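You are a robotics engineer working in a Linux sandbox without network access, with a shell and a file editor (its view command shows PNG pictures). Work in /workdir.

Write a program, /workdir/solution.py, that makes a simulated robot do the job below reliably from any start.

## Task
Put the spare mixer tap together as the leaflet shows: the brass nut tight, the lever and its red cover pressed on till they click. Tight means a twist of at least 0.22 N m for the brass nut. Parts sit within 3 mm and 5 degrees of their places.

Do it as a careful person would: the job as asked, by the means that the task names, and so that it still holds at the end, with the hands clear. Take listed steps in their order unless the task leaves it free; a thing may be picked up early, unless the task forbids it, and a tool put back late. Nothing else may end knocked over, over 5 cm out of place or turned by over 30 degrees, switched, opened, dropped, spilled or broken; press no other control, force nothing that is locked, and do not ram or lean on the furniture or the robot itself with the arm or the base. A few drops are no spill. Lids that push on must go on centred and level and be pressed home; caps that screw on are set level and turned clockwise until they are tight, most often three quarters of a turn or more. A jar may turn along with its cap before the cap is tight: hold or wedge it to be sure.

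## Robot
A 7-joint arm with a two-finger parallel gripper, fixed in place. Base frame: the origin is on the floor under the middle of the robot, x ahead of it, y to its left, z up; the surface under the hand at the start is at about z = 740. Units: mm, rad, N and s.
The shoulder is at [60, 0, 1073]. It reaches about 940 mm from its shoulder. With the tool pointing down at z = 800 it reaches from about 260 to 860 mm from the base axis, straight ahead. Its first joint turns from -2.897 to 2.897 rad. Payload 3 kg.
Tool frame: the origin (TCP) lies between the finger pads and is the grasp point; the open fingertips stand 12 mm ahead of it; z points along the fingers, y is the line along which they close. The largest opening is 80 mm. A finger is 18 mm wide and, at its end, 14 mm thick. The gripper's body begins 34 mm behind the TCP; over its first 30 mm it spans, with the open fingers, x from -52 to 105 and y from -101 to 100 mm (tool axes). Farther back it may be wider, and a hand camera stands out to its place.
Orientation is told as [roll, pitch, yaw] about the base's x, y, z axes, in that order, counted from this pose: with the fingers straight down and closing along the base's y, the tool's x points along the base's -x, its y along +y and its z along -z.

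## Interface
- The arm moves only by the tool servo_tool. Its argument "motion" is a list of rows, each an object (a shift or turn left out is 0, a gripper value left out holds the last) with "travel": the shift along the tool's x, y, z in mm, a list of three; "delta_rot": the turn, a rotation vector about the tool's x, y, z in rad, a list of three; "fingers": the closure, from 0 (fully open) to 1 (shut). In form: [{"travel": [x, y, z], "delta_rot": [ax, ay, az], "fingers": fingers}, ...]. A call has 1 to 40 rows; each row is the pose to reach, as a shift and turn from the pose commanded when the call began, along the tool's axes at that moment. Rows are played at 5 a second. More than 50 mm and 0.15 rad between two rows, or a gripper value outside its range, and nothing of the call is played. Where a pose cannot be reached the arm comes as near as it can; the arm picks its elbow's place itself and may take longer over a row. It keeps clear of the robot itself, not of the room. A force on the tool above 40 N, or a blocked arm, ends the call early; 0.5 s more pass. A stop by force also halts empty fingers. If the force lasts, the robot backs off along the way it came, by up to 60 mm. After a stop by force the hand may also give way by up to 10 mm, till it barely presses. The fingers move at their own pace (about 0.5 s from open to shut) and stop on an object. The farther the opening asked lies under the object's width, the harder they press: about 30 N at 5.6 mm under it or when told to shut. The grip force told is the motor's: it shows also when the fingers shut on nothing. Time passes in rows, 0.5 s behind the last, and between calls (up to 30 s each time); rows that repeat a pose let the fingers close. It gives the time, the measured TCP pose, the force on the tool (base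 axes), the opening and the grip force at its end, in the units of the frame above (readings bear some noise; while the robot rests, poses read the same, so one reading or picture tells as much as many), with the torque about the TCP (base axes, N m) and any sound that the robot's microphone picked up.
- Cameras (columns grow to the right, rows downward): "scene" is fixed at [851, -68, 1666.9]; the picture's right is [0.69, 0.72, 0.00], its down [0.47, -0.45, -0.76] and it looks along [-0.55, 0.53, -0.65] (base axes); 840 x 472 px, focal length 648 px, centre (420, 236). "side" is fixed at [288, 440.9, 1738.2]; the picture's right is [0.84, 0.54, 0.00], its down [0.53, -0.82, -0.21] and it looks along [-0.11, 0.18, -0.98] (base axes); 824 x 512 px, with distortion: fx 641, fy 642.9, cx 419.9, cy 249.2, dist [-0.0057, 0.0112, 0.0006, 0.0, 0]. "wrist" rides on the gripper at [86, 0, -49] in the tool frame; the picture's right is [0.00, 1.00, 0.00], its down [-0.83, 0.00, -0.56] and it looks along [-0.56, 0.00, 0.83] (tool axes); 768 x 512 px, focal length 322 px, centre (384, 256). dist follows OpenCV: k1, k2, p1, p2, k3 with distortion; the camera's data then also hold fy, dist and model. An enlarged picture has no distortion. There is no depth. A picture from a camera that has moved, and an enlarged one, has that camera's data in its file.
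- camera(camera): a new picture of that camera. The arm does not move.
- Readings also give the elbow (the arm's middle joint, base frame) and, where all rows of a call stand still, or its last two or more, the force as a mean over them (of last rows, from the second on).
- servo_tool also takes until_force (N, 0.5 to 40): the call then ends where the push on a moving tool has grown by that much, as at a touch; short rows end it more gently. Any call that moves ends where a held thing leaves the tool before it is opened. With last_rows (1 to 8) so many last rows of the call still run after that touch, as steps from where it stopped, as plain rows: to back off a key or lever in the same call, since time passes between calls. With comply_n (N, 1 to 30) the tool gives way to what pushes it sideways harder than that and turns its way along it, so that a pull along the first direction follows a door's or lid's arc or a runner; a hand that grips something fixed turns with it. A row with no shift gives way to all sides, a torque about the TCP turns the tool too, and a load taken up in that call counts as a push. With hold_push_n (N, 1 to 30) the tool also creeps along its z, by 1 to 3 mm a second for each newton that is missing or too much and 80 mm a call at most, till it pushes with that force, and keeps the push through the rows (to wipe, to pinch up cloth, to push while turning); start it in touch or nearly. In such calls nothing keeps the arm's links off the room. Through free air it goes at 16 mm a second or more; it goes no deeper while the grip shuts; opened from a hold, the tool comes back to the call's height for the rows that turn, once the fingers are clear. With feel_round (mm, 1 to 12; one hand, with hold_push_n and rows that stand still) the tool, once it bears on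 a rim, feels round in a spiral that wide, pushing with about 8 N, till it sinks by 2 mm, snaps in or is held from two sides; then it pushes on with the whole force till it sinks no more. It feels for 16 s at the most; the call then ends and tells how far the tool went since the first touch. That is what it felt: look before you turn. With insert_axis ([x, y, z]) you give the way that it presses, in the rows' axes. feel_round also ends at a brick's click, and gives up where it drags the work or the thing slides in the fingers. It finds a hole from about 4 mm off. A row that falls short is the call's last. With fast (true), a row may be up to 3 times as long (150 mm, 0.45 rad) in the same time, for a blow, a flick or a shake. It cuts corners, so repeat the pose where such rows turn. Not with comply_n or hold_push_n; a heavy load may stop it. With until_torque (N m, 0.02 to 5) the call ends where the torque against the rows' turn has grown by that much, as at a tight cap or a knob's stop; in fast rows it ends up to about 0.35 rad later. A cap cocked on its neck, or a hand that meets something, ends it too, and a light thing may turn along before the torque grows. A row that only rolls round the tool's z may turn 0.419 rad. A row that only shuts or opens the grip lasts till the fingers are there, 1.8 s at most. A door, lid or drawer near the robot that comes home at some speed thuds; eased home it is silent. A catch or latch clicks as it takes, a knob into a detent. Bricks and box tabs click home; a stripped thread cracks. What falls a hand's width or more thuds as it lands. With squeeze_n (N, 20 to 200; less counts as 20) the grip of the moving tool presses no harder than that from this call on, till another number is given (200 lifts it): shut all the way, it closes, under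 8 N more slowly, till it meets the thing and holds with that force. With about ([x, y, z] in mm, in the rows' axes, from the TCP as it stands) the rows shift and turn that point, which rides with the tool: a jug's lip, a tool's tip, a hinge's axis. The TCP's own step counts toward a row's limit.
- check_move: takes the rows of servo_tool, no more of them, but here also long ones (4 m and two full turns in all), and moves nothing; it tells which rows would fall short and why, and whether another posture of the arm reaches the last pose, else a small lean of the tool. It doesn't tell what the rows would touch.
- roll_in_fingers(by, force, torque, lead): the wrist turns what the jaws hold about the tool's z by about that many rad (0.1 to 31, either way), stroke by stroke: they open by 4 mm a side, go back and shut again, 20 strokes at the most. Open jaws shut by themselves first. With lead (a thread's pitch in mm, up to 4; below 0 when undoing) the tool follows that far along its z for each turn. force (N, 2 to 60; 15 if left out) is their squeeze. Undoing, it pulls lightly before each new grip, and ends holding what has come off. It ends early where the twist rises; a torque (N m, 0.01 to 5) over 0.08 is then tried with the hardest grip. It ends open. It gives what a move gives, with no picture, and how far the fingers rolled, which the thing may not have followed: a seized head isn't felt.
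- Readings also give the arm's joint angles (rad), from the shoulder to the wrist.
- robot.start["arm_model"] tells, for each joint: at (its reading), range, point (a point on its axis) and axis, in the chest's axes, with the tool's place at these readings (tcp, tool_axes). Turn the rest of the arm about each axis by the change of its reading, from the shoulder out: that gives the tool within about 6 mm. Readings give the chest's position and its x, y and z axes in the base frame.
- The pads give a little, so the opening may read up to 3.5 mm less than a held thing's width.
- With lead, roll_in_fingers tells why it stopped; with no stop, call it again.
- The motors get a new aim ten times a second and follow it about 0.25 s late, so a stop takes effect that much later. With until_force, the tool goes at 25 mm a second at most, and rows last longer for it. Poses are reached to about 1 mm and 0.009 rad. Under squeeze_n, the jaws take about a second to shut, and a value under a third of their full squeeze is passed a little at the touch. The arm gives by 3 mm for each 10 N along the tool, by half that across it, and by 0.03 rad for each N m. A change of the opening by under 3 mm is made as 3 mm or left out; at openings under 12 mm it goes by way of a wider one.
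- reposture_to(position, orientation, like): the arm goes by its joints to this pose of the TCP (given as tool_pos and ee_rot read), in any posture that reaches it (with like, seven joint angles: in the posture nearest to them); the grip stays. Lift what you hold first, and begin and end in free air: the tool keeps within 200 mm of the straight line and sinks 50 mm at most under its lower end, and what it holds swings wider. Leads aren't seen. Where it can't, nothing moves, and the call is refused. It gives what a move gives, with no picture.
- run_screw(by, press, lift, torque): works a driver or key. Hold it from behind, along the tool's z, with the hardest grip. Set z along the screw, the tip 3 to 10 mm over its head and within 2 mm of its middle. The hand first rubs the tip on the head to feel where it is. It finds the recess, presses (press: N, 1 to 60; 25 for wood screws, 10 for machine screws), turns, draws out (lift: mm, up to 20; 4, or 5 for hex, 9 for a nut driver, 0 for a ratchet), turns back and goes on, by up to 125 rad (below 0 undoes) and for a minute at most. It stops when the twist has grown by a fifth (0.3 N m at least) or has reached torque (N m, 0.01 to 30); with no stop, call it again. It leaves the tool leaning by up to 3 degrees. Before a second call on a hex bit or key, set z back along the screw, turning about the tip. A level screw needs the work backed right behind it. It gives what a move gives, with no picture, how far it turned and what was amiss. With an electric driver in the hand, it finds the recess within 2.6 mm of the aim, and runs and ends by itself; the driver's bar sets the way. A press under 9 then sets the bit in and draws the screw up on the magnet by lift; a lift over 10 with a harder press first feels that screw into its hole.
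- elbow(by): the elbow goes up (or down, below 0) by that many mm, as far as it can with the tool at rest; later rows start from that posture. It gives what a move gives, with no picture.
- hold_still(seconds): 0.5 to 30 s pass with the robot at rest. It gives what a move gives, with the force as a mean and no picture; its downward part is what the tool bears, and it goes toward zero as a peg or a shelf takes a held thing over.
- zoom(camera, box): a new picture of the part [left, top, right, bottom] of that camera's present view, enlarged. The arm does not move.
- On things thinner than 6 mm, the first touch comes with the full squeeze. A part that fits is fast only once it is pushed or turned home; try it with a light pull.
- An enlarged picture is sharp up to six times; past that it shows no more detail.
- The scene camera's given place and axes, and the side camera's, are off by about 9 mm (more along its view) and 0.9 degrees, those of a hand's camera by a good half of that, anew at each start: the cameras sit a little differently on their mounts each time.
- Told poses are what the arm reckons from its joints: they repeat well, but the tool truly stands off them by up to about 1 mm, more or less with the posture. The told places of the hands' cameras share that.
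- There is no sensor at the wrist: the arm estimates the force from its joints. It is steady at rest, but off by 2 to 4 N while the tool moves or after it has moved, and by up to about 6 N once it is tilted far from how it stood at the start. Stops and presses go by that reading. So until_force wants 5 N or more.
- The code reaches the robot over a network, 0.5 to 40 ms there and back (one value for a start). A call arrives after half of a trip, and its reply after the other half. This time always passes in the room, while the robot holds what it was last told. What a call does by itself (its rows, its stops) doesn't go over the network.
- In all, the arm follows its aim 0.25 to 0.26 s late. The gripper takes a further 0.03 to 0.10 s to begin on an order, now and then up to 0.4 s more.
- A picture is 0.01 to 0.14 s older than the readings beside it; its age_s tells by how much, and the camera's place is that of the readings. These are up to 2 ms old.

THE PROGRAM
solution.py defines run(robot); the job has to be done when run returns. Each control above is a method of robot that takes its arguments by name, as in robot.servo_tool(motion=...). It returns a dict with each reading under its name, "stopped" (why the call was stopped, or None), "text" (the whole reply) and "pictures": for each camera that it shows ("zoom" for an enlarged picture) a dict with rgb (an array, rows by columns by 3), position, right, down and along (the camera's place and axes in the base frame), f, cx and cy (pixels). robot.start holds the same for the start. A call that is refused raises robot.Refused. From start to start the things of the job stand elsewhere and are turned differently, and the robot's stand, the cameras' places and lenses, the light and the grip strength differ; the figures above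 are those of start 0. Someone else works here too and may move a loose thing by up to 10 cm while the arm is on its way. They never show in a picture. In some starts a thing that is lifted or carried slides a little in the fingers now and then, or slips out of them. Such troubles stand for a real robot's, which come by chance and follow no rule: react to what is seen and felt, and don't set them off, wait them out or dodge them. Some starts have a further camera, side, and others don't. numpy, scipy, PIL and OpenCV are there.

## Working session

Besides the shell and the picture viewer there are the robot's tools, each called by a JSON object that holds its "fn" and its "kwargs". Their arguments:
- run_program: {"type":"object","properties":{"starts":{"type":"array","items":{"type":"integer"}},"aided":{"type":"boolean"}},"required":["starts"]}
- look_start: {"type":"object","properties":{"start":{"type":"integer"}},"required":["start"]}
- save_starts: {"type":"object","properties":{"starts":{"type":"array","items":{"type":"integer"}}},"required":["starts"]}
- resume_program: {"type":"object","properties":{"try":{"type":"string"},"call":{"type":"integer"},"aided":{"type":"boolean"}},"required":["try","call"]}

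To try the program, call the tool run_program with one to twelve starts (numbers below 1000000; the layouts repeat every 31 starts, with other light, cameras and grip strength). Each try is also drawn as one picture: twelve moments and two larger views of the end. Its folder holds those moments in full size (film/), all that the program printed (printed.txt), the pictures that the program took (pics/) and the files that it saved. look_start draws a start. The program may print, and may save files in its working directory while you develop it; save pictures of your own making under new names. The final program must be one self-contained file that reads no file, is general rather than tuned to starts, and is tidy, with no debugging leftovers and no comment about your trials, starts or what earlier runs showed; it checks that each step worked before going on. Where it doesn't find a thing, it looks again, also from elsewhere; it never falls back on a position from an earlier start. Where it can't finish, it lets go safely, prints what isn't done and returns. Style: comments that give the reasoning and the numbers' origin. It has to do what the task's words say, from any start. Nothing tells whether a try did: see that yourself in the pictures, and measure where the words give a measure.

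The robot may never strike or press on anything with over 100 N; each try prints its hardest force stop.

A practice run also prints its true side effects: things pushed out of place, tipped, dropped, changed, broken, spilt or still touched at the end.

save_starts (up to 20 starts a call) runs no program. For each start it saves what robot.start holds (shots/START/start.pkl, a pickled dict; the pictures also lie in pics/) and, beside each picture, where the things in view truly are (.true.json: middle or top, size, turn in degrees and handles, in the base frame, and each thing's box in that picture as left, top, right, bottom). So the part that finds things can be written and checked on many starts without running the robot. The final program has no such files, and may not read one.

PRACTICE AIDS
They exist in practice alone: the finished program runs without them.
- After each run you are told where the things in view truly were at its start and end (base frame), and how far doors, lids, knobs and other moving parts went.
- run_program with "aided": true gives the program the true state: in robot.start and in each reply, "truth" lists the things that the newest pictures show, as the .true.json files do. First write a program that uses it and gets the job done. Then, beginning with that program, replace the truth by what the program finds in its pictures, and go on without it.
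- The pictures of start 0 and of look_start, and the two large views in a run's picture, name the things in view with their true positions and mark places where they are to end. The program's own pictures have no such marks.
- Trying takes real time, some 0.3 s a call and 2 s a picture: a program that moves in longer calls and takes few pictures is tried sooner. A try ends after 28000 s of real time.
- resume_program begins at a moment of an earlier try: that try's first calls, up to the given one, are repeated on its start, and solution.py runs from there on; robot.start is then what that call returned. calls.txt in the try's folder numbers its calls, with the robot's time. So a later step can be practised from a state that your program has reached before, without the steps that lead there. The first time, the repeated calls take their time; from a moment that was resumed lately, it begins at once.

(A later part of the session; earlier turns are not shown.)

```bash
cd /workdir; cat src/f_find.py
```

```text
# ----------------------------------------------------------------------------------------- finding things

VERBOSE = False  #DBG
def some(items, count):
    return items[np.linspace(0, len(items) - 1, count).astype(int)]


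def disc(width):
    return cv2.getStructuringElement(cv2.MORPH_ELLIPSE, (int(width) | 1,) * 2)


def apart(shape, one, other):
    """How far two poses of a shape lie apart, in mm. A turn about its own axis counts only if it shows."""
    points = np.array([shape.middle, (0, 0, 0)])
    return float(np.linalg.norm(one(points) - other(points), axis=1).max())


def marks(shape, rest, count=48):
    """Points where the shape at rest shows its colour (weight over 0), and points just beside it."""
    points, rise = rest(shape.points), shape.normals @ rest.R[2]
    on_top = (rise > 0.7) & ~shape.hides(shape.points, rest.inv()(Z * 5000))
    own = np.flatnonzero(np.where(shape.stuff == 'chrome', on_top, rise > -0.5))    # chrome sides mirror the bench
    beside = (points[own][:, None] + ring(8) * 11).reshape(-1, 3)
    clear = some(np.flatnonzero(cKDTree(points[:, :2]).query(beside[:, :2])[0] > 6), count)
    stuffs = shape.stuff[np.r_[some(own, count), own[clear // 8]]]
    # In a slanted view a tall thing's sides cover some of the points beside it, so these count for less.
    against = 1.0 if 'chrome' in stuffs else min(1.0, 25 / np.ptp(points[:, 2]))
    return np.vstack([points[some(own, count)], beside[clear]]), stuffs, np.repeat([1, -against], count) / count


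class Chart:
    """The views laid over a grid round the tap, layer by layer. A thing's colour gathers where it truly is."""
    STEP = 3.0
    CORNER, CELLS = np.array([-720.0, -450.0, 0.0]), (480, 290, 42)     # in the tap's axes

    def __init__(self, views, tap):
        self.views, self.frame = views, Pose(tap.R, (*tap.t[:2], TABLE)) @ Pose(t=self.CORNER)
        self.floor = self.frame(np.moveaxis(np.indices(self.CELLS[:2] + (1,)), 0, -1)[:, :, 0] * self.STEP)
        self.unexplained = [v.open_pixels().copy() for v in views]
        self.stacks = {}

    def to_pixel(self, view, layer):
        """The homography from one layer of the grid to a view."""
        grid = view.camera.inv() @ self.frame
        lens = np.array([[view.focal, 0, view.centre[0]], [0, view.focal, view.centre[1]], [0, 0, 1]])
        return lens @ np.c_[grid.R[:, 1], grid.R[:, 0], grid.t / self.STEP + grid.R[:, 2] * layer]

    def laid(self, images, layer):
        """The sum of one image for each view, as they fall on a layer."""
        return sum(cv2.warpPerspective(image, self.to_pixel(view, layer), self.CELLS[1::-1],
                                       flags=cv2.INTER_LINEAR | cv2.WARP_INVERSE_MAP)
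                   for view, image in zip(self.views, images))

    def layers(self, stuff, layers):
        """For each cell, the likeness to a material as a mean over the views that show the cell."""
        images = [np.dstack([v.likeness_map(stuff) * u, u]) for v, u in zip(self.views, self.unexplained)]
        sums = (self.laid(images, layer) for layer in layers)
        return np.dstack([s[..., 0] / np.maximum(s[..., 1], 1.4) for s in sums])       # one view alone counts less

    def stack(self, stuff):
        if stuff not in self.stacks:
            self.stacks[stuff] = self.layers(stuff, range(self.CELLS[2]))
        return self.stacks[stuff]

    def explain(self, shape, pose):
        """Takes a known thing's pixels out, so that they aren't taken for another thing."""
        stuffs = {'chrome' if s == 'white' else s for s in shape.stuff} - {'dark'}
        for view, unexplained in zip(self.views, self.unexplained):
            outline = np.zeros_like(unexplained)
            radius = int(4 * view.focal / np.linalg.norm(pose.t - view.camera.t)) + 1
            for pixel in np.clip(view.project(pose(shape.points)), -99, 9999).astype(int):
                cv2.circle(outline, pixel.tolist(), radius, 1, -1)
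            unexplained[(outline > 0) & (sum(view.likeness_map(s) for s in stuffs) > 0.2)] = 0
        self.stacks = {}

    def blank(self, cells):
        """Takes out the pixels that fall on these cells of the floor."""
        for view, unexplained in zip(self.views, self.unexplained):
            mask = cv2.warpPerspective(cells.astype(np.uint8), self.to_pixel(view, 0), unexplained.shape[::-1])
            unexplained[mask > 0] = 0

    def candidates(self, shape, rests, yaws, count):
        """The poses at which the shape's colours fit best. `rests` holds (pose at rest, mask of allowed cells)."""
        strides = np.array([self.CELLS[1] * self.CELLS[2], self.CELLS[2], 1])
        found = []
        for rest, allowed in rests:
            points, stuffs, weights = marks(shape, rest)
            lead = np.argmin(np.linalg.norm(points - np.median(points[weights > 0], 0), axis=1) + 99 * (weights < 0))
            layer = round(points[lead, 2] / self.STEP)
            seeds = np.argwhere((self.stack(stuffs[lead])[:, :, layer] > 0.3) & allowed)
            for yaw in yaws if len(seeds) else []:
                steps = np.rint((points - points[lead]) @ turn(Z * yaw).T / self.STEP).astype(int) @ strides
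                cells = (seeds @ strides[:2] + layer)[:, None] + steps
                score = sum(self.stack(s).take(cells[:, stuffs == s], mode='clip') @ weights[stuffs == s]
                            for s in set(stuffs))
                for _ in range(count):
                    best = np.argmax(score)
                    spot = standing(np.r_[seeds[best] * self.STEP, 0], yaw) @ Pose(t=-points[lead] * [1, 1, 0])
                    found.append((score[best], self.frame @ spot @ rest))
                    score[np.linalg.norm(seeds - seeds[best], axis=1) * self.STEP < 15] = -1
        kept = []
        for score, pose in sorted(found, key=lambda f: -f[0]):
            if len(kept) < count and score > 0.2 and all(apart(shape, pose, k) > 14 for _, k in kept):
                kept.append((score, pose))
        return kept

    def best(self, shape, rests, yaws, spread, others=(), least=0.45):
        """The candidate whose edges and colours both fit best, as (quality, pose); None if none fits.

        Things that are there match 0.53 to 0.9 of their edges, chance matches up to 0.43.
        """
        found = []
        for score, pose in self.candidates(shape, rests, yaws, 8):
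            if found and max(f[0] for f in found) > 0.7 + score / 2:
                break
            views = [v for v in self.views if v.shows(pose(some(shape.points, 60))).mean() > 0.5]
            views = sorted(views, key=lambda v: np.linalg.norm(v.camera.t - pose.t))[:4]
            if views:
                pose, edges = fit(views, shape, pose, spread, turn(Z * pose.yaw), 3 + 1.2 * spread[0], others)
                if VERBOSE: print('   cand', round(score, 2), pose.t, round(pose.tilt, 2), round(edges, 2), colour_match(views, shape, pose, others), len(views))  #DBG
                if edges > least and (colour_match(views, shape, pose, others) or 0) > 0.5:
                    found.append((edges + score / 2, pose))
        return max(found, key=lambda f: f[0], default=None)


class Part:
    """One part of the kit. `pose` is None while its place isn't known."""

    def __init__(self, name):
        self.name, self.shape, self.recipe = name, SHAPES[name], RECIPES[name]
        self.pose, self.fitted = None, False
        self.failed = []        # tool poses from which the fingers didn't get it
        self.round = name not in ('spout', 'lever')
        self.lost = False       # once it has gone missing, it may lie any way up
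        foot = self.shape.points[self.shape.points[:, 2] < 0.5]
        self.topples = np.arctan2(foot[:, 1].max(), self.shape.middle[2])       # the tilt past which it falls over

    def top(self, pose):
        """Its direction that points up when it stands. The spout tips from its hub on to its nozzle."""
        return pose.R @ turn(Y * 0.26 * (self.name == 'spout')) @ Z

    def tipped(self, pose):
        return angle_between(self.top(pose), Z)

    def settled(self, pose):
        """Where it ends up when it is let go in a pose that is nearly upright."""
        R = turn_onto(self.top(pose), Z) @ pose.R
        return Pose(R, (*pose.t[:2], TABLE - (self.shape.points @ R[2]).min()))

    def rests(self, upset):
        """The ways it may rest, as (axes, height of what it rests on): as set out or, if `upset`, after a fall."""
        if self.name == 'spout' and not upset:
            # It tips more or less where one end is on the board. On its side, the nozzle lies 0.1 rad lower.
            ways = [(turn(Y * -pitch), 0) for pitch in (0.19, 0.26)]
            ways += [(turn(Y * -pitch), BOARD_TOP) for pitch in (0, 0.26, 0.35)]
            return ways + [(turn(Y * -0.1) @ turn(X * roll), 0) for roll in (np.pi / 2, -np.pi / 2)]
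        if self.name == 'spout':
            return [(turn(Y * -pitch) @ turn(X * roll), height) for roll in (1.57, -1.57, 0.5, -0.5, 3.14)
                    for pitch, height in ((-0.1, 0), (0.15, BOARD_TOP), (0.3, RAIL_TOP))]
        if self.shape.size[2] < 6:
            tilts = [turn(0.3 * way) for way in ring(8)] if upset else [np.eye(3)]
            return [(R, height) for R in tilts for height in ((0,) if upset else (0, BOARD_TOP, RAIL_TOP))]
        rolls = (np.pi, np.pi / 2, -np.pi / 2)[:2 if self.round else 3] if upset else (0,)
        return [(turn(X * roll), height) for roll in rolls for height in (0, BOARD_TOP)]


class Bench:
    """What stands where."""
    # Things that are hard to mistake come first; each one found is no longer mistaken for a later one.
    SEARCH_ORDER = ('slip ring', 'base seal', 'dome cover', 'cartridge', 'spout', 'lever', 'plinth ring')

    def __init__(self, tap):
        self.tap = tap
        self.parts = [Part(name) for name in LEAFLET]
        self.fixed, self.leaflets, self.clutter = [(BODY, tap)], np.zeros((0, 3)), np.zeros((0, 3))

    def missing(self):
        return [p.name for p in self.parts if p.pose is None]

    def note_fitted(self, part, step):
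        if part.pose is not None and not self.on_tap(part):       # a search has swapped the two slip rings
            part = next(p for p in self.parts if p.name == part.name and p.pose is None)
        part.fitted, part.pose = True, self.tap.shifted(Z * SEATS[step])

    def on_tap(self, part):
        return part.pose is not None and np.linalg.norm((part.pose.t - self.tap.t)[:2]) < 25

    def things(self, without=()):
        return self.fixed + [(p.shape, p.pose) for p in self.parts if p.pose is not None and p not in without]

    def survey(self, views):
        """Finds all that isn't on the tap yet, afresh."""
        chart = Chart(views, self.tap)
        loose = [p for p in self.parts if not self.on_tap(p)]
        for part in loose:
            part.pose = None
        self.fixed = [(BODY, self.tap)]
        wood = chart.layers('bench', [0]) + chart.layers('dark', [0])
        on_bench = (cv2.blur(wood, (41, 41)) > 0.4) & (np.linalg.norm(chart.floor[..., :2], axis=-1) < 960)
        free = on_bench & ~self.find_leaflets(chart)
        for shape, pose in self.things():
            chart.explain(shape, pose)
        for shape, yaws, spread in ((BOARD, np.arange(-0.8, 0.8, 0.05), [5, 5, 0, 0, 0, 0.05]),
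                                    (POT, [0], [8, 8, 0, 0, 0, 0])):
            found = chart.best(shape, [(Pose(), free)], yaws, spread, least=0.3)    # nothing else has their looks
            if found:
                self.fixed.append((shape, found[1]))
        self.fixed += [(KNOB, pose) for score, pose in chart.candidates(KNOB, [(Pose(), free)], [0], 3) if score > 0.62]
        support = Relief(np.vstack([pose(shape.points) for shape, pose in self.fixed])).under(chart.floor, 16) - TABLE
        order = sorted(loose, key=lambda p: (self.SEARCH_ORDER + (p.name,)).index(p.name))
        for upset, part in itertools.product((False, True), order):
            if part.pose is None:
                self.find_part(chart, part, upset, free, support)
        # Whatever else isn't bare bench, or wasn't seen, counts as 30 high: the tallest of the other kit's flat parts.
        strange = cv2.morphologyEx((chart.layers('bench', [0]) < 0.25).astype(np.uint8), cv2.MORPH_OPEN, np.ones((4, 4)))
        cells = chart.floor[strange > 0]
        known = cKDTree(np.vstack([pose(shape.points)[:, :2] for shape, pose in self.things()]))
        self.clutter = cells[np.isinf(known.query(cells[:, :2], distance_upper_bound=35)[0])] + Z * 30

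    def find_leaflets(self, chart):
        """Notes the leaflets as obstacles; gives the cells that they cover. They are 265 high and lean 0.44 rad."""
        grey = chart.layers('chrome', [0])[..., 0] > 0.4
        seen = chart.laid(chart.unexplained, 0) > 0.5
        # Behind a leaflet's foot there is no bare bench, and the foot is longer than the lever.
        shown, bare = (np.cumsum(c[:, ::-1], 1)[:, ::-1] for c in (seen, chart.layers('bench', [0])[..., 0] > 0.5))
        paper = (grey & (bare < 0.2 * shown)) | ~seen
        paper = cv2.morphologyEx(paper.astype(np.uint8), cv2.MORPH_OPEN, np.ones((47, 3)))
        paper = cv2.morphologyEx(cv2.dilate(paper, np.ones((1, 7))) * grey, cv2.MORPH_OPEN, np.ones((13, 3)))
        paper = np.maximum.accumulate((paper > 0) & (self.tap.inv()(chart.floor)[..., 1] > 0), 1)
        chart.blank(cv2.dilate(paper.astype(np.uint8), disc(5)))
        # Seen from aside, a leaflet's top covers bench beyond its ends. There the border of the paper runs steeply.
        first = np.where(paper.any(1), paper.argmax(1), -1)
        even = maximum_filter(first, 7) + maximum_filter(-first, 7) <= 2
        columns = np.flatnonzero(maximum_filter(even & (first >= 0), 7))
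        feet = chart.floor[columns, first[columns]]
        feet = feet[self.tap.inv()(feet)[:, 1] < 310]
        upward = Z + np.tan(0.44) * self.tap.R[:, 1]
        self.leaflets = (feet[:, None] + np.outer(np.arange(0, 270, 4.0), upward)).reshape(-1, 3)
        return paper

    def find_part(self, chart, part, upset, free, support):
        rests = []
        for R, height in part.rests(upset):
            hub = part.shape.points[part.shape.points[:, 0] > -30]
            rest = Pose(R, Z * (height - (hub @ R[2]).min()))
            rests.append((rest, free & (support > height - 3) if part.name != 'spout' else free))
        turnable = not part.round or (upset and part.shape.size[2] > 6)
        yaws = np.arange(72) * np.pi / 36 if turnable else [0]
        if part.name == 'spout' or upset:
            spread = [5, 5, 4, 0.15, 0.12, 0.08]
        else:
            spread = [3, 3, 1.5, 0.01, 0.01, 0.06 * turnable]
        found = chart.best(part.shape, rests, yaws, spread, self.things()[:1])
        if not found and upset:         # it may lean on something; a closer look will tell
            found = next(iter(chart.candidates(part.shape, rests, yaws, 1)), None)
            part.lost = True
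        print('FOUND', part.name, upset, found and (round(found[0], 2), found[1].t, round(found[1].tilt, 2)))  #DBG
        if found:
            part.pose = found[1]
            chart.explain(part.shape, part.pose)
            self.rest(part)

    def tell_way_up(self, part, views):
        """From afar the ways that a part may lie look alike. This tries them all on enlarged views."""
        middle, others, found = part.pose(part.shape.middle), self.things([part]), []
        floor = Relief(np.vstack([pose(shape.points) for shape, pose in self.fixed])).under(middle, 6)
        floor = floor if floor < TABLE + RAIL_TOP + 1 else TABLE
        guesses = [part.pose]
        for R in [R for upset in (False, True) for R, height in part.rests(upset) if height == 0]:
            rolls = part.round and abs(R[2, 2]) < 0.5
            for yaw in np.arange(16) * np.pi / 8 if rolls else [part.pose.yaw]:
                axes = turn(Z * yaw) @ R
                lowest = (part.shape.points[part.shape.points[:, 0] > -30] @ axes[2]).min()
                guesses.append(Pose(axes, (*(middle - axes @ part.shape.middle)[:2], floor - lowest)))
        for guess in guesses:
            pose, edges = fit(views, part.shape, guess, [4, 4, 2.5, 0.13, 0.13, 0.15], np.eye(3), 10, others)
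            colours = colour_match(views, part.shape, pose, others)
            if plain_match(edges, colours):
                found.append((edges, pose))
            if VERBOSE: print('   way', round(guess.tilt, 2), pose.t, round(pose.tilt, 2), round(edges, 2), colours)  #DBG
        print('WAYS', part.name, [(round(e, 2), round(p.tilt, 2), p(part.shape.middle).round().tolist()) for e, p in sorted(found, key=lambda f: -f[0])[:5]])  #DBG
        part.pose = max(found, key=lambda f: f[0])[1] if found else None
        if found:
            self.rest(part)

    def rest(self, part):
        """Sets an upright part exactly on what is under it: pictures tell the height worse than the bench does."""
        if part.pose.tilt < 0.06 and not self.on_tap(part):
            foot = part.pose(part.shape.points[part.shape.points[:, 2] < 0.5])
            under = Relief(np.vstack([pose(shape.points) for shape, pose in self.fixed])).under(foot, 4)
            drop = part.pose.t[2] - np.percentile(under, 85)
            if abs(drop) < 9:
                part.pose = standing(part.pose.t - Z * drop, part.pose.yaw)

    def relief(self, without=(), more=()):
        """The obstacles, without some parts and with some more (shape, pose)."""
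        clutter = self.clutter
        for part in without:
            if part.pose is not None:
                clutter = clutter[cKDTree(part.pose(part.shape.points)).query(clutter, distance_upper_bound=45)[0] > 45]
        points = np.vstack([pose(shape.points) for shape, pose in self.things(without) + list(more)])
        return Relief(np.vstack([points, self.leaflets, clutter]))


class Relief:
    """The height of all that stands on the bench. What clears it can also be lifted straight up."""
    CELL, HALF = 2.0, 620

    def __init__(self, points):
        heights = np.full((2 * self.HALF, 2 * self.HALF), TABLE, np.float32)
        np.maximum.at(heights, self.cells(points), points[:, 2])
        self.maps = {0: cv2.morphologyEx(heights, cv2.MORPH_CLOSE, np.ones((3, 3)))}       # fills in between points

    def cells(self, points):
        cells = np.clip(np.rint(points[..., :2] / self.CELL).astype(int) + self.HALF, 0, 2 * self.HALF - 1)
        return cells[..., 0], cells[..., 1]

    def under(self, points, margin):
        """The greatest height within a margin round each point."""
        if margin not in self.maps:
            self.maps[margin] = cv2.dilate(self.maps[0], disc(2 * margin / self.CELL))
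        return self.maps[margin][self.cells(points)]

    def gap(self, points, margin):
        return (points[..., 2] - self.under(points, margin)).min(-1)

    def room(self, points):
        """How far each point lies from the nearest thing, seen from above."""
        if 'room' not in self.maps:
            bare = (self.maps[0] < TABLE + 3).astype(np.uint8)
            self.maps['room'] = cv2.distanceTransform(bare, cv2.DIST_L2, 5) * self.CELL
        return self.maps['room'][self.cells(points)]
```

```bash
cd /workdir; cat src/g_plan.py
```

```text
# ---------------------------------------------------------------------------------------------- planning

HOVER = 60.0        # the hand takes its last look from this far back along its axis
TURNS = np.array(sorted(range(-8, 8), key=abs)) * np.pi / 8       # all round, the smallest first
# The gripper's body within the span that the task gives: a slim housing, the cameras across it, and the wrist.
HOUSING = (Block((-33, -101, -130), (33, 101, -34), 'white'), Block((-52, -21, -105), (105, 21, -34), 'black'))
HAND = np.vstack([b.skin(10)[0] for b in HOUSING] + [rod((0, 0, -260), (0, 0, -105), 90, 'white').skin(16)[0]])
# The forearm's end round the wrist joint, with x along the arm. It is 116 thick and bulges out to the left.
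FOREARM = np.vstack([rod((x, -65, z), (x, 135, z), 58, 'white').skin(16)[0] for x, z in ((0, 0), (-70, 20))])

# `tool` is the tool's pose in the part's frame; `opening` is how far the fingers stand open before they shut.
Grasp = namedtuple('Grasp', 'tool width opening')


@functools.lru_cache(None)
def finger_points(opening):
    return np.vstack([block.skin(4)[0] for block in finger_blocks(opening)])


def hand_points(tool):
    wrist, out, _ = wrist_of(tool)
    return np.vstack([tool(HAND), standing(wrist, heading(out))(FOREARM)])


def hand_clears(relief, tool, grasp, margin):
    """Whether the hand can come to the tool pose along its axis and shut there, with a margin to the sides."""
    if relief.gap(tool(finger_points(grasp.width)), 2) < 0.2:
        return False
    for back in (0, 12, 30, HOVER):
        pose = tool.shifted(-back * tool.axis)
        if relief.gap(pose(finger_points(grasp.opening)), 1 + margin // 3) < 0.2:
            return False
        if relief.gap(hand_points(pose), margin) < 3:
            return False
    return True


def in_reach(tool):
    return reachable(tool) and reachable(tool.shifted(-HOVER * tool.axis))


def fits_hand(shape, grasp):
    """Whether the part itself leaves room for fingers and body."""
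    fingers = finger_points(grasp.width + 6)
    if any(shape.holds(grasp.tool(fingers + shift)).any() for shift in (Z * 0.5, Z * -8, X * 1.5, X * -1.5)):
        return False
    return min(block.distance(grasp.tool.inv()(shape.points)).min() for block in HOUSING) > 3


def usable(part, ranked, relief, least):
    """Of (cost, grasp) pairs, those that the arm can do, the cheapest first.

    Little room adds to the cost, and so does a likeness to a grasp that has failed.
    """
    queue = [(cost, k, False) for k, (cost, _) in enumerate(ranked)]
    heapq.heapify(queue)
    while queue:
        cost, k, checked = heapq.heappop(queue)
        grasp = ranked[k][1]
        tool = part.pose @ grasp.tool
        if checked:
            yield grasp
        elif hand_clears(relief, tool, grasp, least) and in_reach(tool) and fits_hand(part.shape, grasp):
            cost += sum(more for margin, more in ((8, 1.0), (18, 0.3)) if not hand_clears(relief, tool, grasp, margin))
            cost += 1.5 * sum(np.linalg.norm(f.t - tool.t) < 25 and np.linalg.norm(turn_of(f.R @ tool.R.T)) < 0.5
                              for f in part.failed)
            heapq.heappush(queue, (cost, k, True))


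def openings(hold):
    """(cost, opening): 8 mm of play for each finger, or 4 where room is short."""
    return (0, hold.width + 16), (0.35, hold.width + 8)


def at_tap(part, grasp, tap, height):
    """The tool pose that has the part upright over the tap, with its bottom at a height."""
    if part.round:
        R = fingers_down(bearing(tap.t)) @ grasp.tool.R.T
        return Pose(turn_onto(R[:, 2], Z) @ R, tap.t + Z * height) @ grasp.tool
    return tap.shifted(Z * height) @ grasp.tool


def mounting_grasps(part, relief, tap):
    """Grasps from straight above the part, with which it can go on the tap."""
    if part.pose.tilt > 0.55:
        return
    hold, ranked = part.recipe.holds[0], []
    for yaw, (rank, height), (extra, opening) in itertools.product(
            np.arange(-24, 24) * np.pi / 24, enumerate(part.recipe.heights), openings(hold)):
        R = fingers_down(yaw)
        grasp = Grasp(Pose(R, Z * height + hold.offset * R[:, 1]), hold.width, opening)
        cost = extra + 0.4 * rank + 0.06 * abs(swing_of(part.pose @ grasp.tool))
        if not part.round:
            # The fingers close across the pipe or handle, and that had best point away from the camera.
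            cost += 0.6 * abs(np.sin(yaw)) + 0.25 * (np.cos(yaw) > 0)
            if abs(np.sin(yaw)) > 0.8 or not reachable(at_tap(part, grasp, tap, part.recipe.over)):
                continue
        ranked.append((cost, grasp))
    yield from usable(part, ranked, relief, 8)


def any_grasps(part):
    """(cost, grasp) for all grasps across one of the part's holds, with the tool leaning by up to 0.92 rad."""
    ranked = []
    for rank, hold in enumerate(part.recipe.holds):
        frame = turn_onto(Z, hold.axis)
        for yaw, pitch in itertools.product(np.arange(-24, 24) * np.pi / 24, repeat=2):
            R = frame @ fingers_down(yaw) @ turn(Y * pitch)
            lean = np.arccos(np.clip(-part.pose.R[2] @ R[:, 2], -1, 1))
            if lean > 0.92 or not any(reachable(part.pose @ Pose(R, hold.middle + end * hold.axis))
                                      for end in (-hold.half, hold.half + 8)):
                continue
            # A pad spans 9 to each side and from -7 to 12 along the finger. A slanting axis runs out at its corner.
            # One across the fingers lies deeper, unless the thing is so thin that they would meet the bench.
            way = hold.axis @ R
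            through = np.array([np.clip(12 * way[0] * np.sign(way[2]), -5, 5) * (abs(way[2]) > 0.3),
                                -hold.offset, 9 - (4 if hold.width > 19 else 1.5) * way[0] ** 2])
            line = np.arange(-20, 20.1, 0.5)
            on_pad = line[(abs(through + np.outer(line, way) - (0, through[1], 2.5)) < (8.5, 1, 9)).all(1)]
            for along in np.arange(-hold.half - 4, hold.half + 4, 1 + hold.half // 15):
                touch = 0.5 * (abs(along + on_pad) < hold.half).sum()
                if touch >= min(7, 0.9 * hold.half):
                    place = hold.middle + along * hold.axis - R @ through
                    cost = lean + 0.2 * rank + 0.05 * max(0, 14 - touch) + 0.004 * abs(along - 4)
                    ranked += [(cost + extra, Grasp(Pose(R, place), hold.width, opening))
                               for extra, opening in openings(hold)]
    return ranked


def free_spots(relief, near, tap):
    """Bare places on the bench within easy reach, the roomiest and nearest first."""
    spots = np.array([SHOULDER * [1, 1, 0] + level(bearing(tap.t) + angle) * radius + Z * TABLE
                      for angle in np.arange(-0.8, 0.6, 0.05) for radius in range(340, 660, 20)])
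    spots = spots[(relief.room(spots) > 55) & (tap.inv()(spots)[:, 1] > Chart.CORNER[1])]
    cost = 0.15 * np.linalg.norm(spots - near, axis=1) - np.minimum(relief.room(spots), 130)
    chosen = []
    for spot in spots[np.argsort(cost)]:
        if all(np.linalg.norm(spot - c) > 55 for c in chosen):
            chosen.append(spot)
    return chosen[:14]


def set_upon(part, grasp, R, spot):
    """The pose with these axes that has the part's middle over a spot, as low as part, fingers and hand allow."""
    lowest = min((points @ R[2]).min() - gap for points, gap in (
        (part.shape.points, 0), (grasp.tool(finger_points(grasp.opening)), 0.5), (grasp.tool(HAND), 7)))
    return Pose(R, spot - R @ part.shape.middle * [1, 1, 0] - Z * lowest)


def places(part, grasp, R, spots, turns, relief):
    """Poses in which the held part can be set down: R is turned by a spot's bearing and by one of `turns`."""
    for spot, yaw in itertools.product(spots, turns):
        pose = set_upon(part, grasp, turn(Z * (bearing(spot) + yaw)) @ R, spot)
        tool = pose @ grasp.tool
        if relief.room(pose(part.shape.points)).min() > 28 and hand_clears(relief, tool, grasp, 18) and in_reach(tool):
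            yield pose


def plan_move(part, relief, later, tap, detour=True):
    """A move that gets a part nearer to being fit for mounting, as (grasp, pose to set it down in), or None.

    `later` is the relief as it will be when the part is needed. So near the bench the hand can tilt a part by
    some 1.4 rad, so one that lies upside down is first laid on its side. A part that can't be turned over where
    it lies takes a detour: it is carried into the open and laid so that the hand can lean in the arm's plane.
    """
    ranked, spots = any_grasps(part), free_spots(later, part.pose.t, tap)
    top, tipped = part.top(part.pose), part.tipped(part.pose)
    trial = copy.copy(part)

    def options(axes, fall, most):
        """Usable grasps, each with the part's axes(grasp) when it is let go at most `fall` over the bench."""
        def gentle(grasp):
            return set_upon(part, grasp, axes(grasp), np.zeros(3))(part.shape.points)[:, 2].min() < fall

        steep = [(cost + 0.02 * np.ptp(part.shape.points[::9] @ axes(g)[2]), g)
                 for cost, g in ranked if axes(g)[2] @ g.tool.axis < -0.6]
        return [(g, axes(g)) for g in itertools.islice(filter(gentle, usable(part, steep, relief, 3)), most)]

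    def ways(axes, fall):
        return ((grasp, pose) for grasp, R in options(axes, fall, 16)
                for pose in places(part, grasp, R, spots, TURNS - bearing(part.pose.t), later))

    if tipped > 2.1:
        for angle in (1.6, 1.45, 1.3, 1.15):
            for way in ways(lambda g: turn(unit(np.cross(Z, part.pose.R @ g.tool.axis)) * angle) @ part.pose.R, 12):
                return way
    # Set down short of upright, but well short of toppling, a part falls the rest of the way by itself.
    for short in np.arange(0, min(tipped, 0.7 * part.topples) + 0.001, 0.15) if tipped <= 2.1 else []:
        R = turn(unit(np.cross(top, Z)) * (tipped - short)) @ part.pose.R
        for grasp, pose in ways(lambda g: R, 3.5 + 6 * short):
            trial.pose = part.settled(pose)
            if next(mounting_grasps(trial, later, tap), None):
                return grasp, pose
    if not detour or tipped < 0.5:
        return None
    lying = options(lambda g: part.pose.R, 3.5, 30)
    outward = np.array([0, 0.2, -0.2]) - heading(top if tipped <= 2.1 else part.pose.R[:, 1])
    for spot in [s for s in spots if np.linalg.norm(s[:2]) < 590][:6]:
        laid = ((g, pose) for g, R in lying for pose in places(part, g, R, [spot], outward, later))
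        for grasp, trial.pose in itertools.islice(laid, 1):
            if plan_move(trial, later, later, tap, detour=False):
                return grasp, trial.pose
    return None


def plan_step(bench, step):
    """What to do next toward a step of the leaflet, as (part, grasp, pose to set it down in or None to mount it)."""
    tap = bench.tap
    stack = [(SHAPES[name], tap.shifted(Z * seat)) for name, seat in zip(LEAFLET, SEATS)]
    pipe = cKDTree(tap(SHAPES['spout'].points)[:, :2])
    loose = [p for p in bench.parts if not p.fitted and p.pose is not None]
    loose.sort(key=lambda p: pipe.query(p.pose.t[:2])[0])       # of the two slip rings, the one under the pipe first
    part = next(p for p in loose if p.name == LEAFLET[step])

    def later(thing, without=()):
        """The obstacles once the tap is built up to this thing."""
        return bench.relief([thing, *without], stack[:LEAFLET.index(thing.name, step)])

    def move(thing, without=()):
        return plan_move(thing, bench.relief([thing, *without]), later(thing), tap)

    def shift(thing, waiting):
        """Moves the thing or else, first, what keeps the hand from it."""
        plan = move(thing)
        if plan:
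            return (thing, *plan)
        near = [(cKDTree(p.pose(p.shape.points)).query(thing.pose.t)[0], k) for k, p in enumerate(loose)]
        near = [loose[k] for distance, k in sorted(near) if distance < 160 and loose[k] not in waiting + [thing]]
        if not near or not move(thing, near):
            raise Stuck(f'the hand finds no way to take the {thing.name}')
        return shift(next((p for p in near if move(thing, [p])), near[0]), waiting + [thing])

    others = [p for p in loose if p is not part]
    for other in others:
        # On their way down the rings sweep 30 round the post, and above a height of 60 the fingers sweep 65.
        points = tap.inv()(other.pose(other.shape.points))
        if (np.linalg.norm(points[:, :2], axis=1) < np.where(points[:, 2] > 60, 70, 36)).any():
            return shift(other, [])
    grasp = next(mounting_grasps(part, bench.relief([part]), tap), None)
    if grasp is None:
        return shift(part, [])
    # What the growing tap would keep the hand from goes aside while the spout isn't on yet.
    for other in others if part.name == 'spout' else []:
        gone = [p for p in loose if LEAFLET.index(p.name, step) < LEAFLET.index(other.name, step)]
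        plan = not next(mounting_grasps(other, later(other, gone), tap), None) and move(other)
        if plan:
            return (other, *plan)
    return part, grasp, None
```

```bash
cd /workdir; sed -n 1,260p src/h_job.py
```

```text
# ----------------------------------------------------------------------------------------------- the job

TOUCH = 6.0         # the force reading is off by up to 4 N while the arm moves
# Where the hand camera stands for a survey, as (bearing from the tap's, distance from the shoulder).
SURVEYS = (((0.49, 520), (0.35, 350), (0, 350), (0, 560), (-0.35, 350), (-0.49, 520)),
           ((0.62, 380), (0.25, 600), (0.17, 270), (-0.2, 270), (-0.25, 600), (-0.66, 380)))
DROPPED = 3         # the first three rings fall the last of their way; the spout drives them home
FASTENED = ('brass nut', 'lever', 'red cover')


class Job:
    def __init__(self, robot):
        self.robot, self.arm = robot, Arm(robot)
        self.bench = None
        self.step = 0
        self.part = self.grasp = self.held = None       # what the hand carries; `held` is its pose in the tool frame
        self.unseen = []        # the parts that the last search didn't find
        self.pending = None     # the step's part once it has left the hand, and whether it was mounted or lost

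    # Looking

    def overlook(self, towards, radius):
        """Stands the camera 340 over the bench, which is above everything on it, looking away from the shoulder."""
        outward = level(min(towards, LEFTMOST - 0.15))
        self.travel(hand_pose(SHOULDER * X + outward * (radius + 86) + Z * (TABLE + 340)), 80)

    def survey_pictures(self, towards, stands):
        pictures = []
        for angle, radius in stands[::1 if wrap(bearing(self.arm.tool.t) - towards) > 0 else -1]:
            self.overlook(towards + angle, radius)
            pictures.append(self.arm.picture((106, 0, 661, 370)))       # the box leaves out the fingers
        return pictures

    def examine(self, part):
        """Tells from two sides how a part lies that may have fallen."""
        middle, views = part.pose(part.shape.middle), []
        radius = np.clip(np.linalg.norm((middle - SHOULDER)[:2]) - 170, 270, 600)
        for side in (-130, 130):
            self.overlook(bearing(middle) + side / radius, radius)
            views.append(self.arm.look_at(part.pose(part.shape.points), 25))
        self.bench.tell_way_up(part, views)

    def find_tap(self):
        """Finds the tap's body, the hand camera's true place and then the parts."""
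        arm, scene = self.arm, self.robot.start['pictures']['scene']
        arm.leave_mast()
        guesses = post_candidates([View(scene, bench_colour([scene]))], (0, 0), 900)[:2]
        for towards in [bearing(g) for g in guesses] + [bearing(arm.tool.t) + angle for angle in (-0.6, 0.6)]:
            pictures = self.survey_pictures(towards, SURVEYS[0])
            arm.bench = bench_colour(pictures)
            views = [View(p, arm.bench, MOUNT) for p in pictures]
            for post in post_candidates(views, SHOULDER + level(towards) * 600, 350)[:2]:
                if self.measure_tap(post):
                    return self.take_stock(pictures)
        raise Trouble("the tap's body wasn't found")

    def measure_tap(self, post):
        arm = self.arm
        for swings, opening in (((-1.6, 0, 1.6), 56), ((2.6, 0.8, -1.0), 40)):
            views = []
            for swing in swings:
                self.travel(hand_pose(post + Z * 175, swing), 80)
                views.append(arm.look_at(post + np.vstack([ring(12) * 60, ring(12) * 22 + Z * POST_TOP]), 8))
            arm.grip(opening)
            fingers = arm.look((160, 310, 608, 512))
            mount, tap, quality = calibrate(views, fingers, standing(post, plate_yaw(views, post)))
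            print('TAP', tap.t, tap.yaw, quality, (MOUNT.inv() @ mount).t)  #DBG
            if quality > 0.55:      # a true match finds 0.7 of the edges or more, a false one about 0.35
                arm.mount, self.bench = mount, Bench(tap)
                return True
        return False

    def search(self):
        """Surveys the bench afresh; if a part doesn't show, from a second set of places too."""
        pictures = []
        for part in self.bench.parts:
            part.lost |= part.pose is None
        for stands in SURVEYS:
            pictures += self.survey_pictures(bearing(self.bench.tap.t), stands)
            self.take_stock(pictures)
            self.unseen = self.bench.missing()
            if not self.unseen:
                return

    def take_stock(self, pictures):
        self.bench.survey([View(p, self.arm.bench, self.arm.mount) for p in pictures])
        for part in self.bench.parts:
            if part.lost and part.pose is not None and not self.bench.on_tap(part):
                self.examine(part)

    def look_again(self, part):
        """Measures a part from close by, just before it is taken."""
        view = self.arm.look_at(part.pose(part.shape.points), 15)
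        tipped = part.pose.tilt > 0.06 or part.name == 'spout' or self.bench.on_tap(part)
        spread = [3, 3, 1.5, 0.05, 0.04, 0.04] if tipped else [4, 4, 0.4, 0, 0, 0.06 * (not part.round)]
        others = self.bench.things([part])
        pose, edges = fit([view], part.shape, part.pose, spread, turn(Z * part.pose.yaw), 10, others)
        colours = colour_match([view], part.shape, pose, others)
        print('AGAIN', part.name, pose.t, pose.t - part.pose.t, turn_of(pose.R @ part.pose.R.T), round(edges, 2), colours)  #DBG
        if not plain_match(edges, colours):
            part.pose = None
            raise Trouble(f"the {part.name} isn't where it was")
        moved, part.pose = apart(part.shape, pose, part.pose), pose
        self.bench.rest(part)
        if moved > 7:
            raise Trouble(f'the {part.name} lies {moved:.0f} mm from where it was')

    def look_in_hand(self):
        """Measures how the part sits in the fingers. It can slide along the pads and turn between them."""
        arm, part = self.arm, self.part
        guess = arm.tool @ self.held
        view = arm.look_at(guess(part.shape.points[part.shape.points[:, 0] > -90]), 12)
        sag = 0.06 if part.recipe.holds[0].offset else 0.008
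        for spread, reach in (([1.5, 0.3, 1.2, sag, 0.05, 0.02], 6), ([5, 0.6, 5, 2 * sag, 0.2, 0.08], 15)):
            pose, edges = fit([view], part.shape, guess, spread, arm.tool.R, reach)
            print('HELD', part.name, (pose.t - guess.t) @ arm.tool.R, turn_of(pose.R @ guess.R.T) @ arm.tool.R * 57.3, round(edges, 2))  #DBG
            if edges > 0.55:
                self.held = arm.tool.inv() @ pose
                return
        raise Trouble(f"the {part.name} doesn't show in the fingers as it should")

    def look_on_tap(self, part, from_here):
        """Looks for the step's part on the tap and notes its pose, or None. True if it sits in its seat."""
        arm, tap = self.arm, self.bench.tap
        seat, others = tap.shifted(Z * SEATS[self.step]), self.bench.things([part])
        highest = max(part.recipe.entry, SEATS[self.step]) + 3
        both = np.vstack([pose(part.shape.points) for pose in (seat, tap.shifted(Z * highest))])

        def match(views, guess, spread, reach):
            pose, edges = fit(views, part.shape, guess, spread + [0.06 * (not part.round)], tap.R, reach, others)
            colours = colour_match(views, part.shape, pose, others)
            print('SEAT', part.name, len(views), pose.t - seat.t, turn_of(pose.R @ seat.R.T) * 57.3, round(edges, 2), colours)  #DBG
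            return (edges if plain_match(edges, colours) else 0), pose

        def seated(views):
            quality, pose = match(views, seat, [0.5, 0.5, 1.0, 0.015, 0.015], 4)
            part.pose = pose if quality else None
            turned = 0 if part.round else abs(wrap(pose.yaw - seat.yaw))        # 0.04 moves the spout's middle by 3
            return quality > 0 and pose.tilt < 0.07 and turned < 0.028 and np.linalg.norm(pose.t - seat.t) < 2.2

        if from_here and seated([arm.look_at(seat(part.shape.points), 12)]):
            return True
        views = []
        for swing in (-0.9, 0.9):
            self.travel(hand_pose(tap.t + Z * (highest + 85), swing), 80)
            views.append(arm.look_at(both, 12))
        if seated(views):
            return True
        if part.pose is None:
            quality, pose = max((match(views, tap.shifted(Z * height), [2.5, 2.5, 3.5, 0.12, 0.12], 10)
                                 for height in np.arange(highest - 3, SEATS[self.step], -7)), key=lambda m: m[0])
            part.pose = pose if quality else None
        return False

    # Moving

    def holding(self):
        """The pads give by up to 3.5 mm."""
        squeezing = self.arm.reply['gripper_force'] > 10
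        return squeezing and max(2.0, self.grasp.width - 5) < self.arm.opening < self.grasp.width + 4

    def check_hold(self):
        if self.part is not None and not self.holding():
            raise Trouble(f'the {self.part.name} slipped in the fingers')

    def travel_height(self, goal):
        """The lowest height at which hand and load pass over everything."""
        start = self.arm.tool
        lowest = max(start.t[2], goal.t[2])
        if self.bench is None:
            return lowest
        points = np.vstack([finger_points(opening)[::3] for opening in (20, 80)])
        if self.part is not None:
            points = np.vstack([points, self.held(self.part.shape.points[::3])])
        elif np.linalg.norm((goal.t - start.t)[:2]) > 30:
            lowest = max(lowest, TABLE + 130)        # over any loose thing, also one that was moved unseen
        relief = self.bench.relief([self.part] if self.part else [])
        flat = [Pose(p.R, p.t * [1, 1, 0]) for p in (start, goal)]
        return max(lowest, *(14 - relief.gap(np.vstack([p(points), hand_points(p)]), 14)
                             for p in flat[:1] + poses_between(*flat, 20, 0.12)))

    def travel(self, goal, opening=None):
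        """Goes up, across and down to a pose in free air."""
        arm = self.arm
        for _ in range(3):
            height = self.travel_height(goal)
            way = [Pose(end.R, (*end.t[:2], height)) for end in (arm.tool, goal) if height > end.t[2] + 1]
            arm.go(*way, goal, stride=42 if self.part is None else 30, opening=opening)
            self.check_hold()
            if arm.stopped:
                raise Trouble('the hand met something on its way')
            there = np.linalg.norm(goal.t - arm.tool.t) < 8 and np.linalg.norm(turn_of(goal.R @ arm.tool.R.T)) < 0.04
            arm.raise_elbow(always=not there)
            if there:
                return
        raise Trouble("the arm doesn't get to where it has to")

    def approach(self, goal, stride=5.0, force=TOUCH):
        """Goes straight to a pose, slowly, till it is there or touches. Gives the way that is left."""
        self.arm.go(goal, stride=stride, spin=0.05, until_force=force)
        self.check_hold()
        return float(np.linalg.norm(goal.t - self.arm.tool.t))

    def take(self, part, grasp):
        arm = self.arm
        part.failed.append(part.pose @ grasp.tool)
        self.travel(part.failed[-1] @ Pose(t=Z * -HOVER), grasp.opening)
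        self.look_again(part)
        tool = part.pose @ grasp.tool
        arm.go(tool @ Pose(t=Z * -45), stride=8)
        self.grasp, amiss = grasp, 'met something on their way to'
        if self.approach(tool @ Pose(t=Z * -3)) < 3:
            arm.settle(tool, 0.6, until_force=TOUCH)
            for _ in range(2):
                if arm.stopped or arm.force[2] > 4:     # fingertips that rest on something would scrape as they shut
                    arm.shift(Z * 1.5)
                arm.grip(0, squeeze_n=60)       # under a limit the jaws shut slowly
                if not arm.stopped:
                    break
            amiss = None if self.holding() else "didn't get hold of"
        if amiss:
            self.let_go()
            part.pose = part.pose if self.bench.on_tap(part) else None
            raise Trouble(f'the fingers {amiss} the {part.name}')
        self.part, self.held, part.failed = part, grasp.tool.inv(), []
        self.held.t[[0, 2]] = arm.tool.inv()(part.pose.t)[[0, 2]]       # the fingers centre it only along their line
        arm.shift(Z * 16, stride=5, until_force=20)
        self.check_hold()
        if arm.stopped:
            self.let_go(part.pose)
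            raise Trouble(f"the {part.name} doesn't come free")

    def let_go(self, pose=None):
        """Opens the fingers and draws the hand back along its axis; `pose` is where a held part is left."""
        arm = self.arm
        arm.grip(max(self.grasp.opening, arm.opening + 6 * (self.part is not None)))
        if self.part is not None:
            self.part.pose, self.part = pose, None
        arm.go(arm.tool @ Pose(t=Z * -HOVER), stride=15)

    def set_down(self, pose):
        part = self.part
        self.travel((pose @ self.held.inv()).shifted(Z * 25))
        self.approach((pose @ self.held.inv()).shifted(Z * -3), stride=3)
        pose = self.arm.tool @ self.held
        # Unless it stands, or is the spout laid on its side, it may roll or topple and has to be looked for again.
        lies_still = part.name == 'spout' and abs(pose.tilt - np.pi / 2) < 0.25
        self.let_go(part.settled(pose) if part.tipped(pose) < 0.35 else pose if lies_still else None)

    def put_aside(self):
        """Empties the hand after some trouble. What is still between the fingers is set down on a bare place."""
        arm, part = self.arm, self.part
        if part is None:
            return
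        if arm.opening > 2:
            relief = self.bench.relief([part])
            self.grasp = Grasp(self.held.inv(), arm.opening, min(80, arm.opening + 16))
            spots = free_spots(relief, arm.tool.t, self.bench.tap)
```

```bash
cd /workdir; sed -n 260,480p src/h_job.py
```

```text
            spots = free_spots(relief, arm.tool.t, self.bench.tap)
            place = next(places(part, self.grasp, arm.tool.R @ self.held.R, spots, TURNS - bearing(arm.tool.t), relief),
                         None)
            try:
                if place is not None:
                    return self.set_down(place)
            except Trouble:
                pass
            if arm.opening > 2:
                arm.go(Pose(arm.tool.R, (*arm.tool.t[:2], TABLE + 10)), stride=5, until_force=TOUCH)
        self.let_go()
        if part.name == LEAFLET[self.step]:
            self.pending = part, False

    # Mounting

    def tool_for(self, height):
        """The tool pose that has the held part upright over the post, its bottom at this height."""
        pose = self.bench.tap.shifted(Z * height)
        if self.part.round:
            R = self.arm.tool.R @ self.held.R
            pose = Pose(turn_onto(R[:, 2], Z) @ R, pose.t)
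        return pose @ self.held.inv()

    def height_of_part(self):
        return (self.arm.tool @ self.held).t[2] - self.bench.tap.t[2]

    def lower_on(self):
        """Lowers the held part on to the tap till it is home or as far as the hand can follow it."""
        arm, part, recipe = self.arm, self.part, self.part.recipe
        self.travel(at_tap(part, self.grasp, self.bench.tap, recipe.over + 14))
        end = max(recipe.release, SEATS[self.step] - 3)
        for attempt in range(4):
            self.look_in_hand()
            if angle_between(self.held.axis, -Z) > 0.25:
                raise Trouble(f'the {part.name} has turned in the fingers')
            arm.settle(self.tool_for(recipe.over + 5), 1.0)
            if recipe.entry < recipe.over:
                self.approach(self.tool_for(recipe.entry + 4))
            if self.height_of_part() < recipe.entry + 8:
                arm.settle(self.tool_for(recipe.entry + 3))
                self.approach(self.tool_for(max(end, recipe.entry - 7)), stride=1.5)
            if attempt > 1 and self.height_of_part() > recipe.entry - 2.5:
                arm.play([arm.tool] * 2, hold_push_n=8, feel_round=2.5)
                self.check_hold()
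            print('ENTRY', part.name, self.height_of_part(), arm.force)  #DBG
            if self.height_of_part() < recipe.entry - (0.5 if part.name == 'base seal' else 2.5):
                # A part that rubs, or that meets a ring which hangs on the post, needs a firmer push.
                for force in (TOUCH, 15):
                    if self.height_of_part() > max(end, SEATS[self.step]) + (0 if force == TOUCH else 5.5) + 1:
                        self.approach(self.tool_for(end), stride=4 if force == TOUCH else 2, force=force)
                print('DOWN', part.name, self.height_of_part(), arm.force)  #DBG
                return
            arm.go(self.tool_for(recipe.over + 10), stride=4)
        raise Trouble(f"the {part.name} doesn't go on")

    def push_down(self, ring_pose):
        """Frees a ring that has cocked on the post: the fingers straddle the post and press the ring's high side."""
        post = self.bench.tap.t
        swing = wrap(2 * (heading(ring_pose.axis) + np.pi / 2 - bearing(post))) / 2
        above = hand_pose(post + Z * (POST_TOP + 20), swing)
        self.travel(above.shifted(Z * 15), 46)
        self.arm.settle(above, 0.6)
        self.approach(above.shifted(Z * -50), stride=3, force=10)       # till the hand's face is 4 over the post
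        self.arm.go(above.shifted(Z * 40), stride=10)

    def centre_on_nut(self, height):
        """Opens the fingers, turns them back and stands the hand true over the post."""
        arm = self.arm
        arm.grip(self.grasp.opening)
        arm.unwind()
        arm.raise_elbow()
        arm.settle(hand_pose(self.bench.tap.t + Z * (height + self.part.recipe.heights[0]), swing_of(arm.tool)), 0.6)

    def twist_nut(self):
        """One stroke with the hardest grip. Gives the twist that the nut held against it, in N m.

        Joint friction scatters the readings by 0.07 N m, so many are taken, the first with open fingers for a zero.
        The pads slip in jerks, and the nut keeps the twist of their peaks: hence the upper quartile.
        """
        arm = self.arm
        self.centre_on_nut(SEATS[self.step])
        zero = np.mean(arm.wind(8))
        arm.grip(0, squeeze_n=200)
        torques = arm.wind(20)
        twist = np.percentile(torques, 75) - zero
        arm.grip(self.grasp.opening)
        print('TWIST', twist, zero, torques)  #DBG
        return twist

    def tighten(self):
        """Screws the nut down its three turns of 1.5 pitch, and proves the twist with some room over 0.22 N m."""
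        arm, rolled, stiff = self.arm, 0.0, False
        if np.linalg.norm(self.held.t[:2]) > 1.2:
            self.centre_on_nut(self.height_of_part())
        while rolled < 30 and not stiff:
            if rolled:
                self.centre_on_nut(SEATS[self.step] + max(0, 18 - rolled) * 1.5 / (2 * np.pi))
            arm.note(self.robot.roll_in_fingers(by=max(4, 18 - rolled), force=20, torque=0.3, lead=1.5))
            rolled += max(1, arm.reply['fingers rolled'])
            stiff = 'twist' in str(arm.stopped)
            if stiff and rolled < 10:       # it sits askew on the thread
                arm.note(self.robot.roll_in_fingers(by=-rolled - 3, force=20, lead=-1.5))
                self.centre_on_nut(self.height_of_part())
                self.let_go(arm.tool @ self.held)
                raise Trouble('the brass nut jams on its thread')
        # A weak grip slips at little over 0.3 N m; then the roll's stop at that twist stands as the proof.
        if not any(self.twist_nut() > 0.28 for _ in range(4)) and not stiff:
            self.let_go(self.bench.tap.shifted(Z * SEATS[self.step]))
            raise Stuck("the brass nut doesn't get tight")

    def press(self, clicks):
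        """Pushes the held part till it clicks. If the grip is too weak for that, the fingertips press on its top."""
        arm, name = self.arm, self.part.name
        for force in (15, 21, 28):
            if arm.clicks == clicks:
                arm.shift(Z * -14, stride=1, until_force=force)
        top = self.bench.tap.shifted(Z * SEATS[self.step])(self.part.shape.points[self.part.shape.points[:, 0] > -10])
        if arm.clicks == clicks:
            self.let_go(self.bench.tap.shifted(Z * SEATS[self.step]))
            over = Pose(fingers_down(arm.tool.yaw + np.pi), (*self.bench.tap.t[:2], top[:, 2].max() + 12))
            arm.go(over.shifted(Z * 15), stride=10, opening=0)
            arm.go(over.shifted(Z * -16), stride=1.5, until_force=36)
            arm.go(over.shifted(Z * HOVER), stride=10)
        if arm.clicks == clicks:
            raise Stuck(f"the {name} doesn't click")

    def mount(self):
        part, clicks = self.part, self.arm.clicks
        self.lower_on()
        if part.name == 'brass nut':
            self.tighten()
        elif part.name in FASTENED:
            self.press(clicks)
        if self.part is not None:
            self.let_go(self.bench.tap.shifted(Z * SEATS[self.step]))
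        self.pending = part, True

    # The steps

    def next_move(self):
        """The part to take, its grasp, and the pose to set it down in or None to mount it."""
        bench, name = self.bench, LEAFLET[self.step]
        for part in bench.parts:
            if bench.on_tap(part) and not part.fitted:
                grasp = next(mounting_grasps(part, bench.relief([part]), bench.tap), None)
                if grasp is None:
                    raise Stuck(f"the {part.name} hangs on the tap where the fingers can't take it")
                return part, grasp, None
        if bench.missing() == self.unseen and name not in self.unseen:
            try:
                return plan_step(bench, self.step)
            except Stuck:
                pass                # things may have been moved since they were seen
        self.search()
        if name in self.unseen:
            raise Stuck(f"the {name} wasn't found")
        return plan_step(bench, self.step)

    def in_place(self, part, mounted):
        """Whether the step's part is in place, now that the hand has let it go on the tap or has lost it."""
        if mounted and part.name in FASTENED:       # the twist or the click has told
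            return True
        seated = self.look_on_tap(part, mounted)
        if not seated and self.step < DROPPED and self.bench.on_tap(part) and 72 < part.pose.t[2] - TABLE < POST_TOP:
            self.push_down(part.pose)
            seated = self.look_on_tap(part, True)
        if seated:
            return part.name not in FASTENED
        if part.pose is not None:       # a ring that hangs out of the fingers' reach is driven home by the spout
            return self.step < DROPPED and part.pose.t[2] < TABLE + 76
        if not mounted:
            return False
        # It was felt going on. If it lies nowhere else it is on, though the light may not show it.
        self.search()
        return part.name in self.unseen

    def do_step(self):
        """Works at the present step till its part is in place."""
        troubles = 0
        for _ in range(18):
            try:
                self.put_aside()
                pending, self.pending = self.pending, None
                if pending and self.in_place(*pending):
                    return self.bench.note_fitted(pending[0], self.step)
                part, grasp, place = self.next_move()
                print('=====', self.step, part.name, 'mount' if place is None else place.t, grasp.tool.t, grasp.opening)  #DBG
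                self.take(part, grasp)
                if place is None:
                    self.mount()
                else:
                    self.set_down(place)
            except Trouble as trouble:
                print('TROUBLE', trouble)  #DBG
                troubles += 1
                if troubles == 8:
                    raise
        raise Stuck(f"the {LEAFLET[self.step]} doesn't come to sit in its place")

    def stand_clear(self):
        """Leaves the hand empty, open and well over the bench."""
        try:
            self.put_aside()
            self.arm.shift(Z * max(0.0, TABLE + 340 - self.arm.tool.t[2]), stride=20)
        except (Trouble, self.robot.Refused) as trouble:
            print(f"The hand isn't clear: {trouble}.")


def run(robot):
    job = Job(robot)
    try:
        job.find_tap()
        for job.step in range(len(LEAFLET)):
            job.do_step()
        print('The tap is put together.')
    except (Trouble, Stuck, robot.Refused) as trouble:
        print(f'Stopped: {trouble}. Not done: {", ".join(LEAFLET[job.step:])}.')
    job.stand_clear()
```

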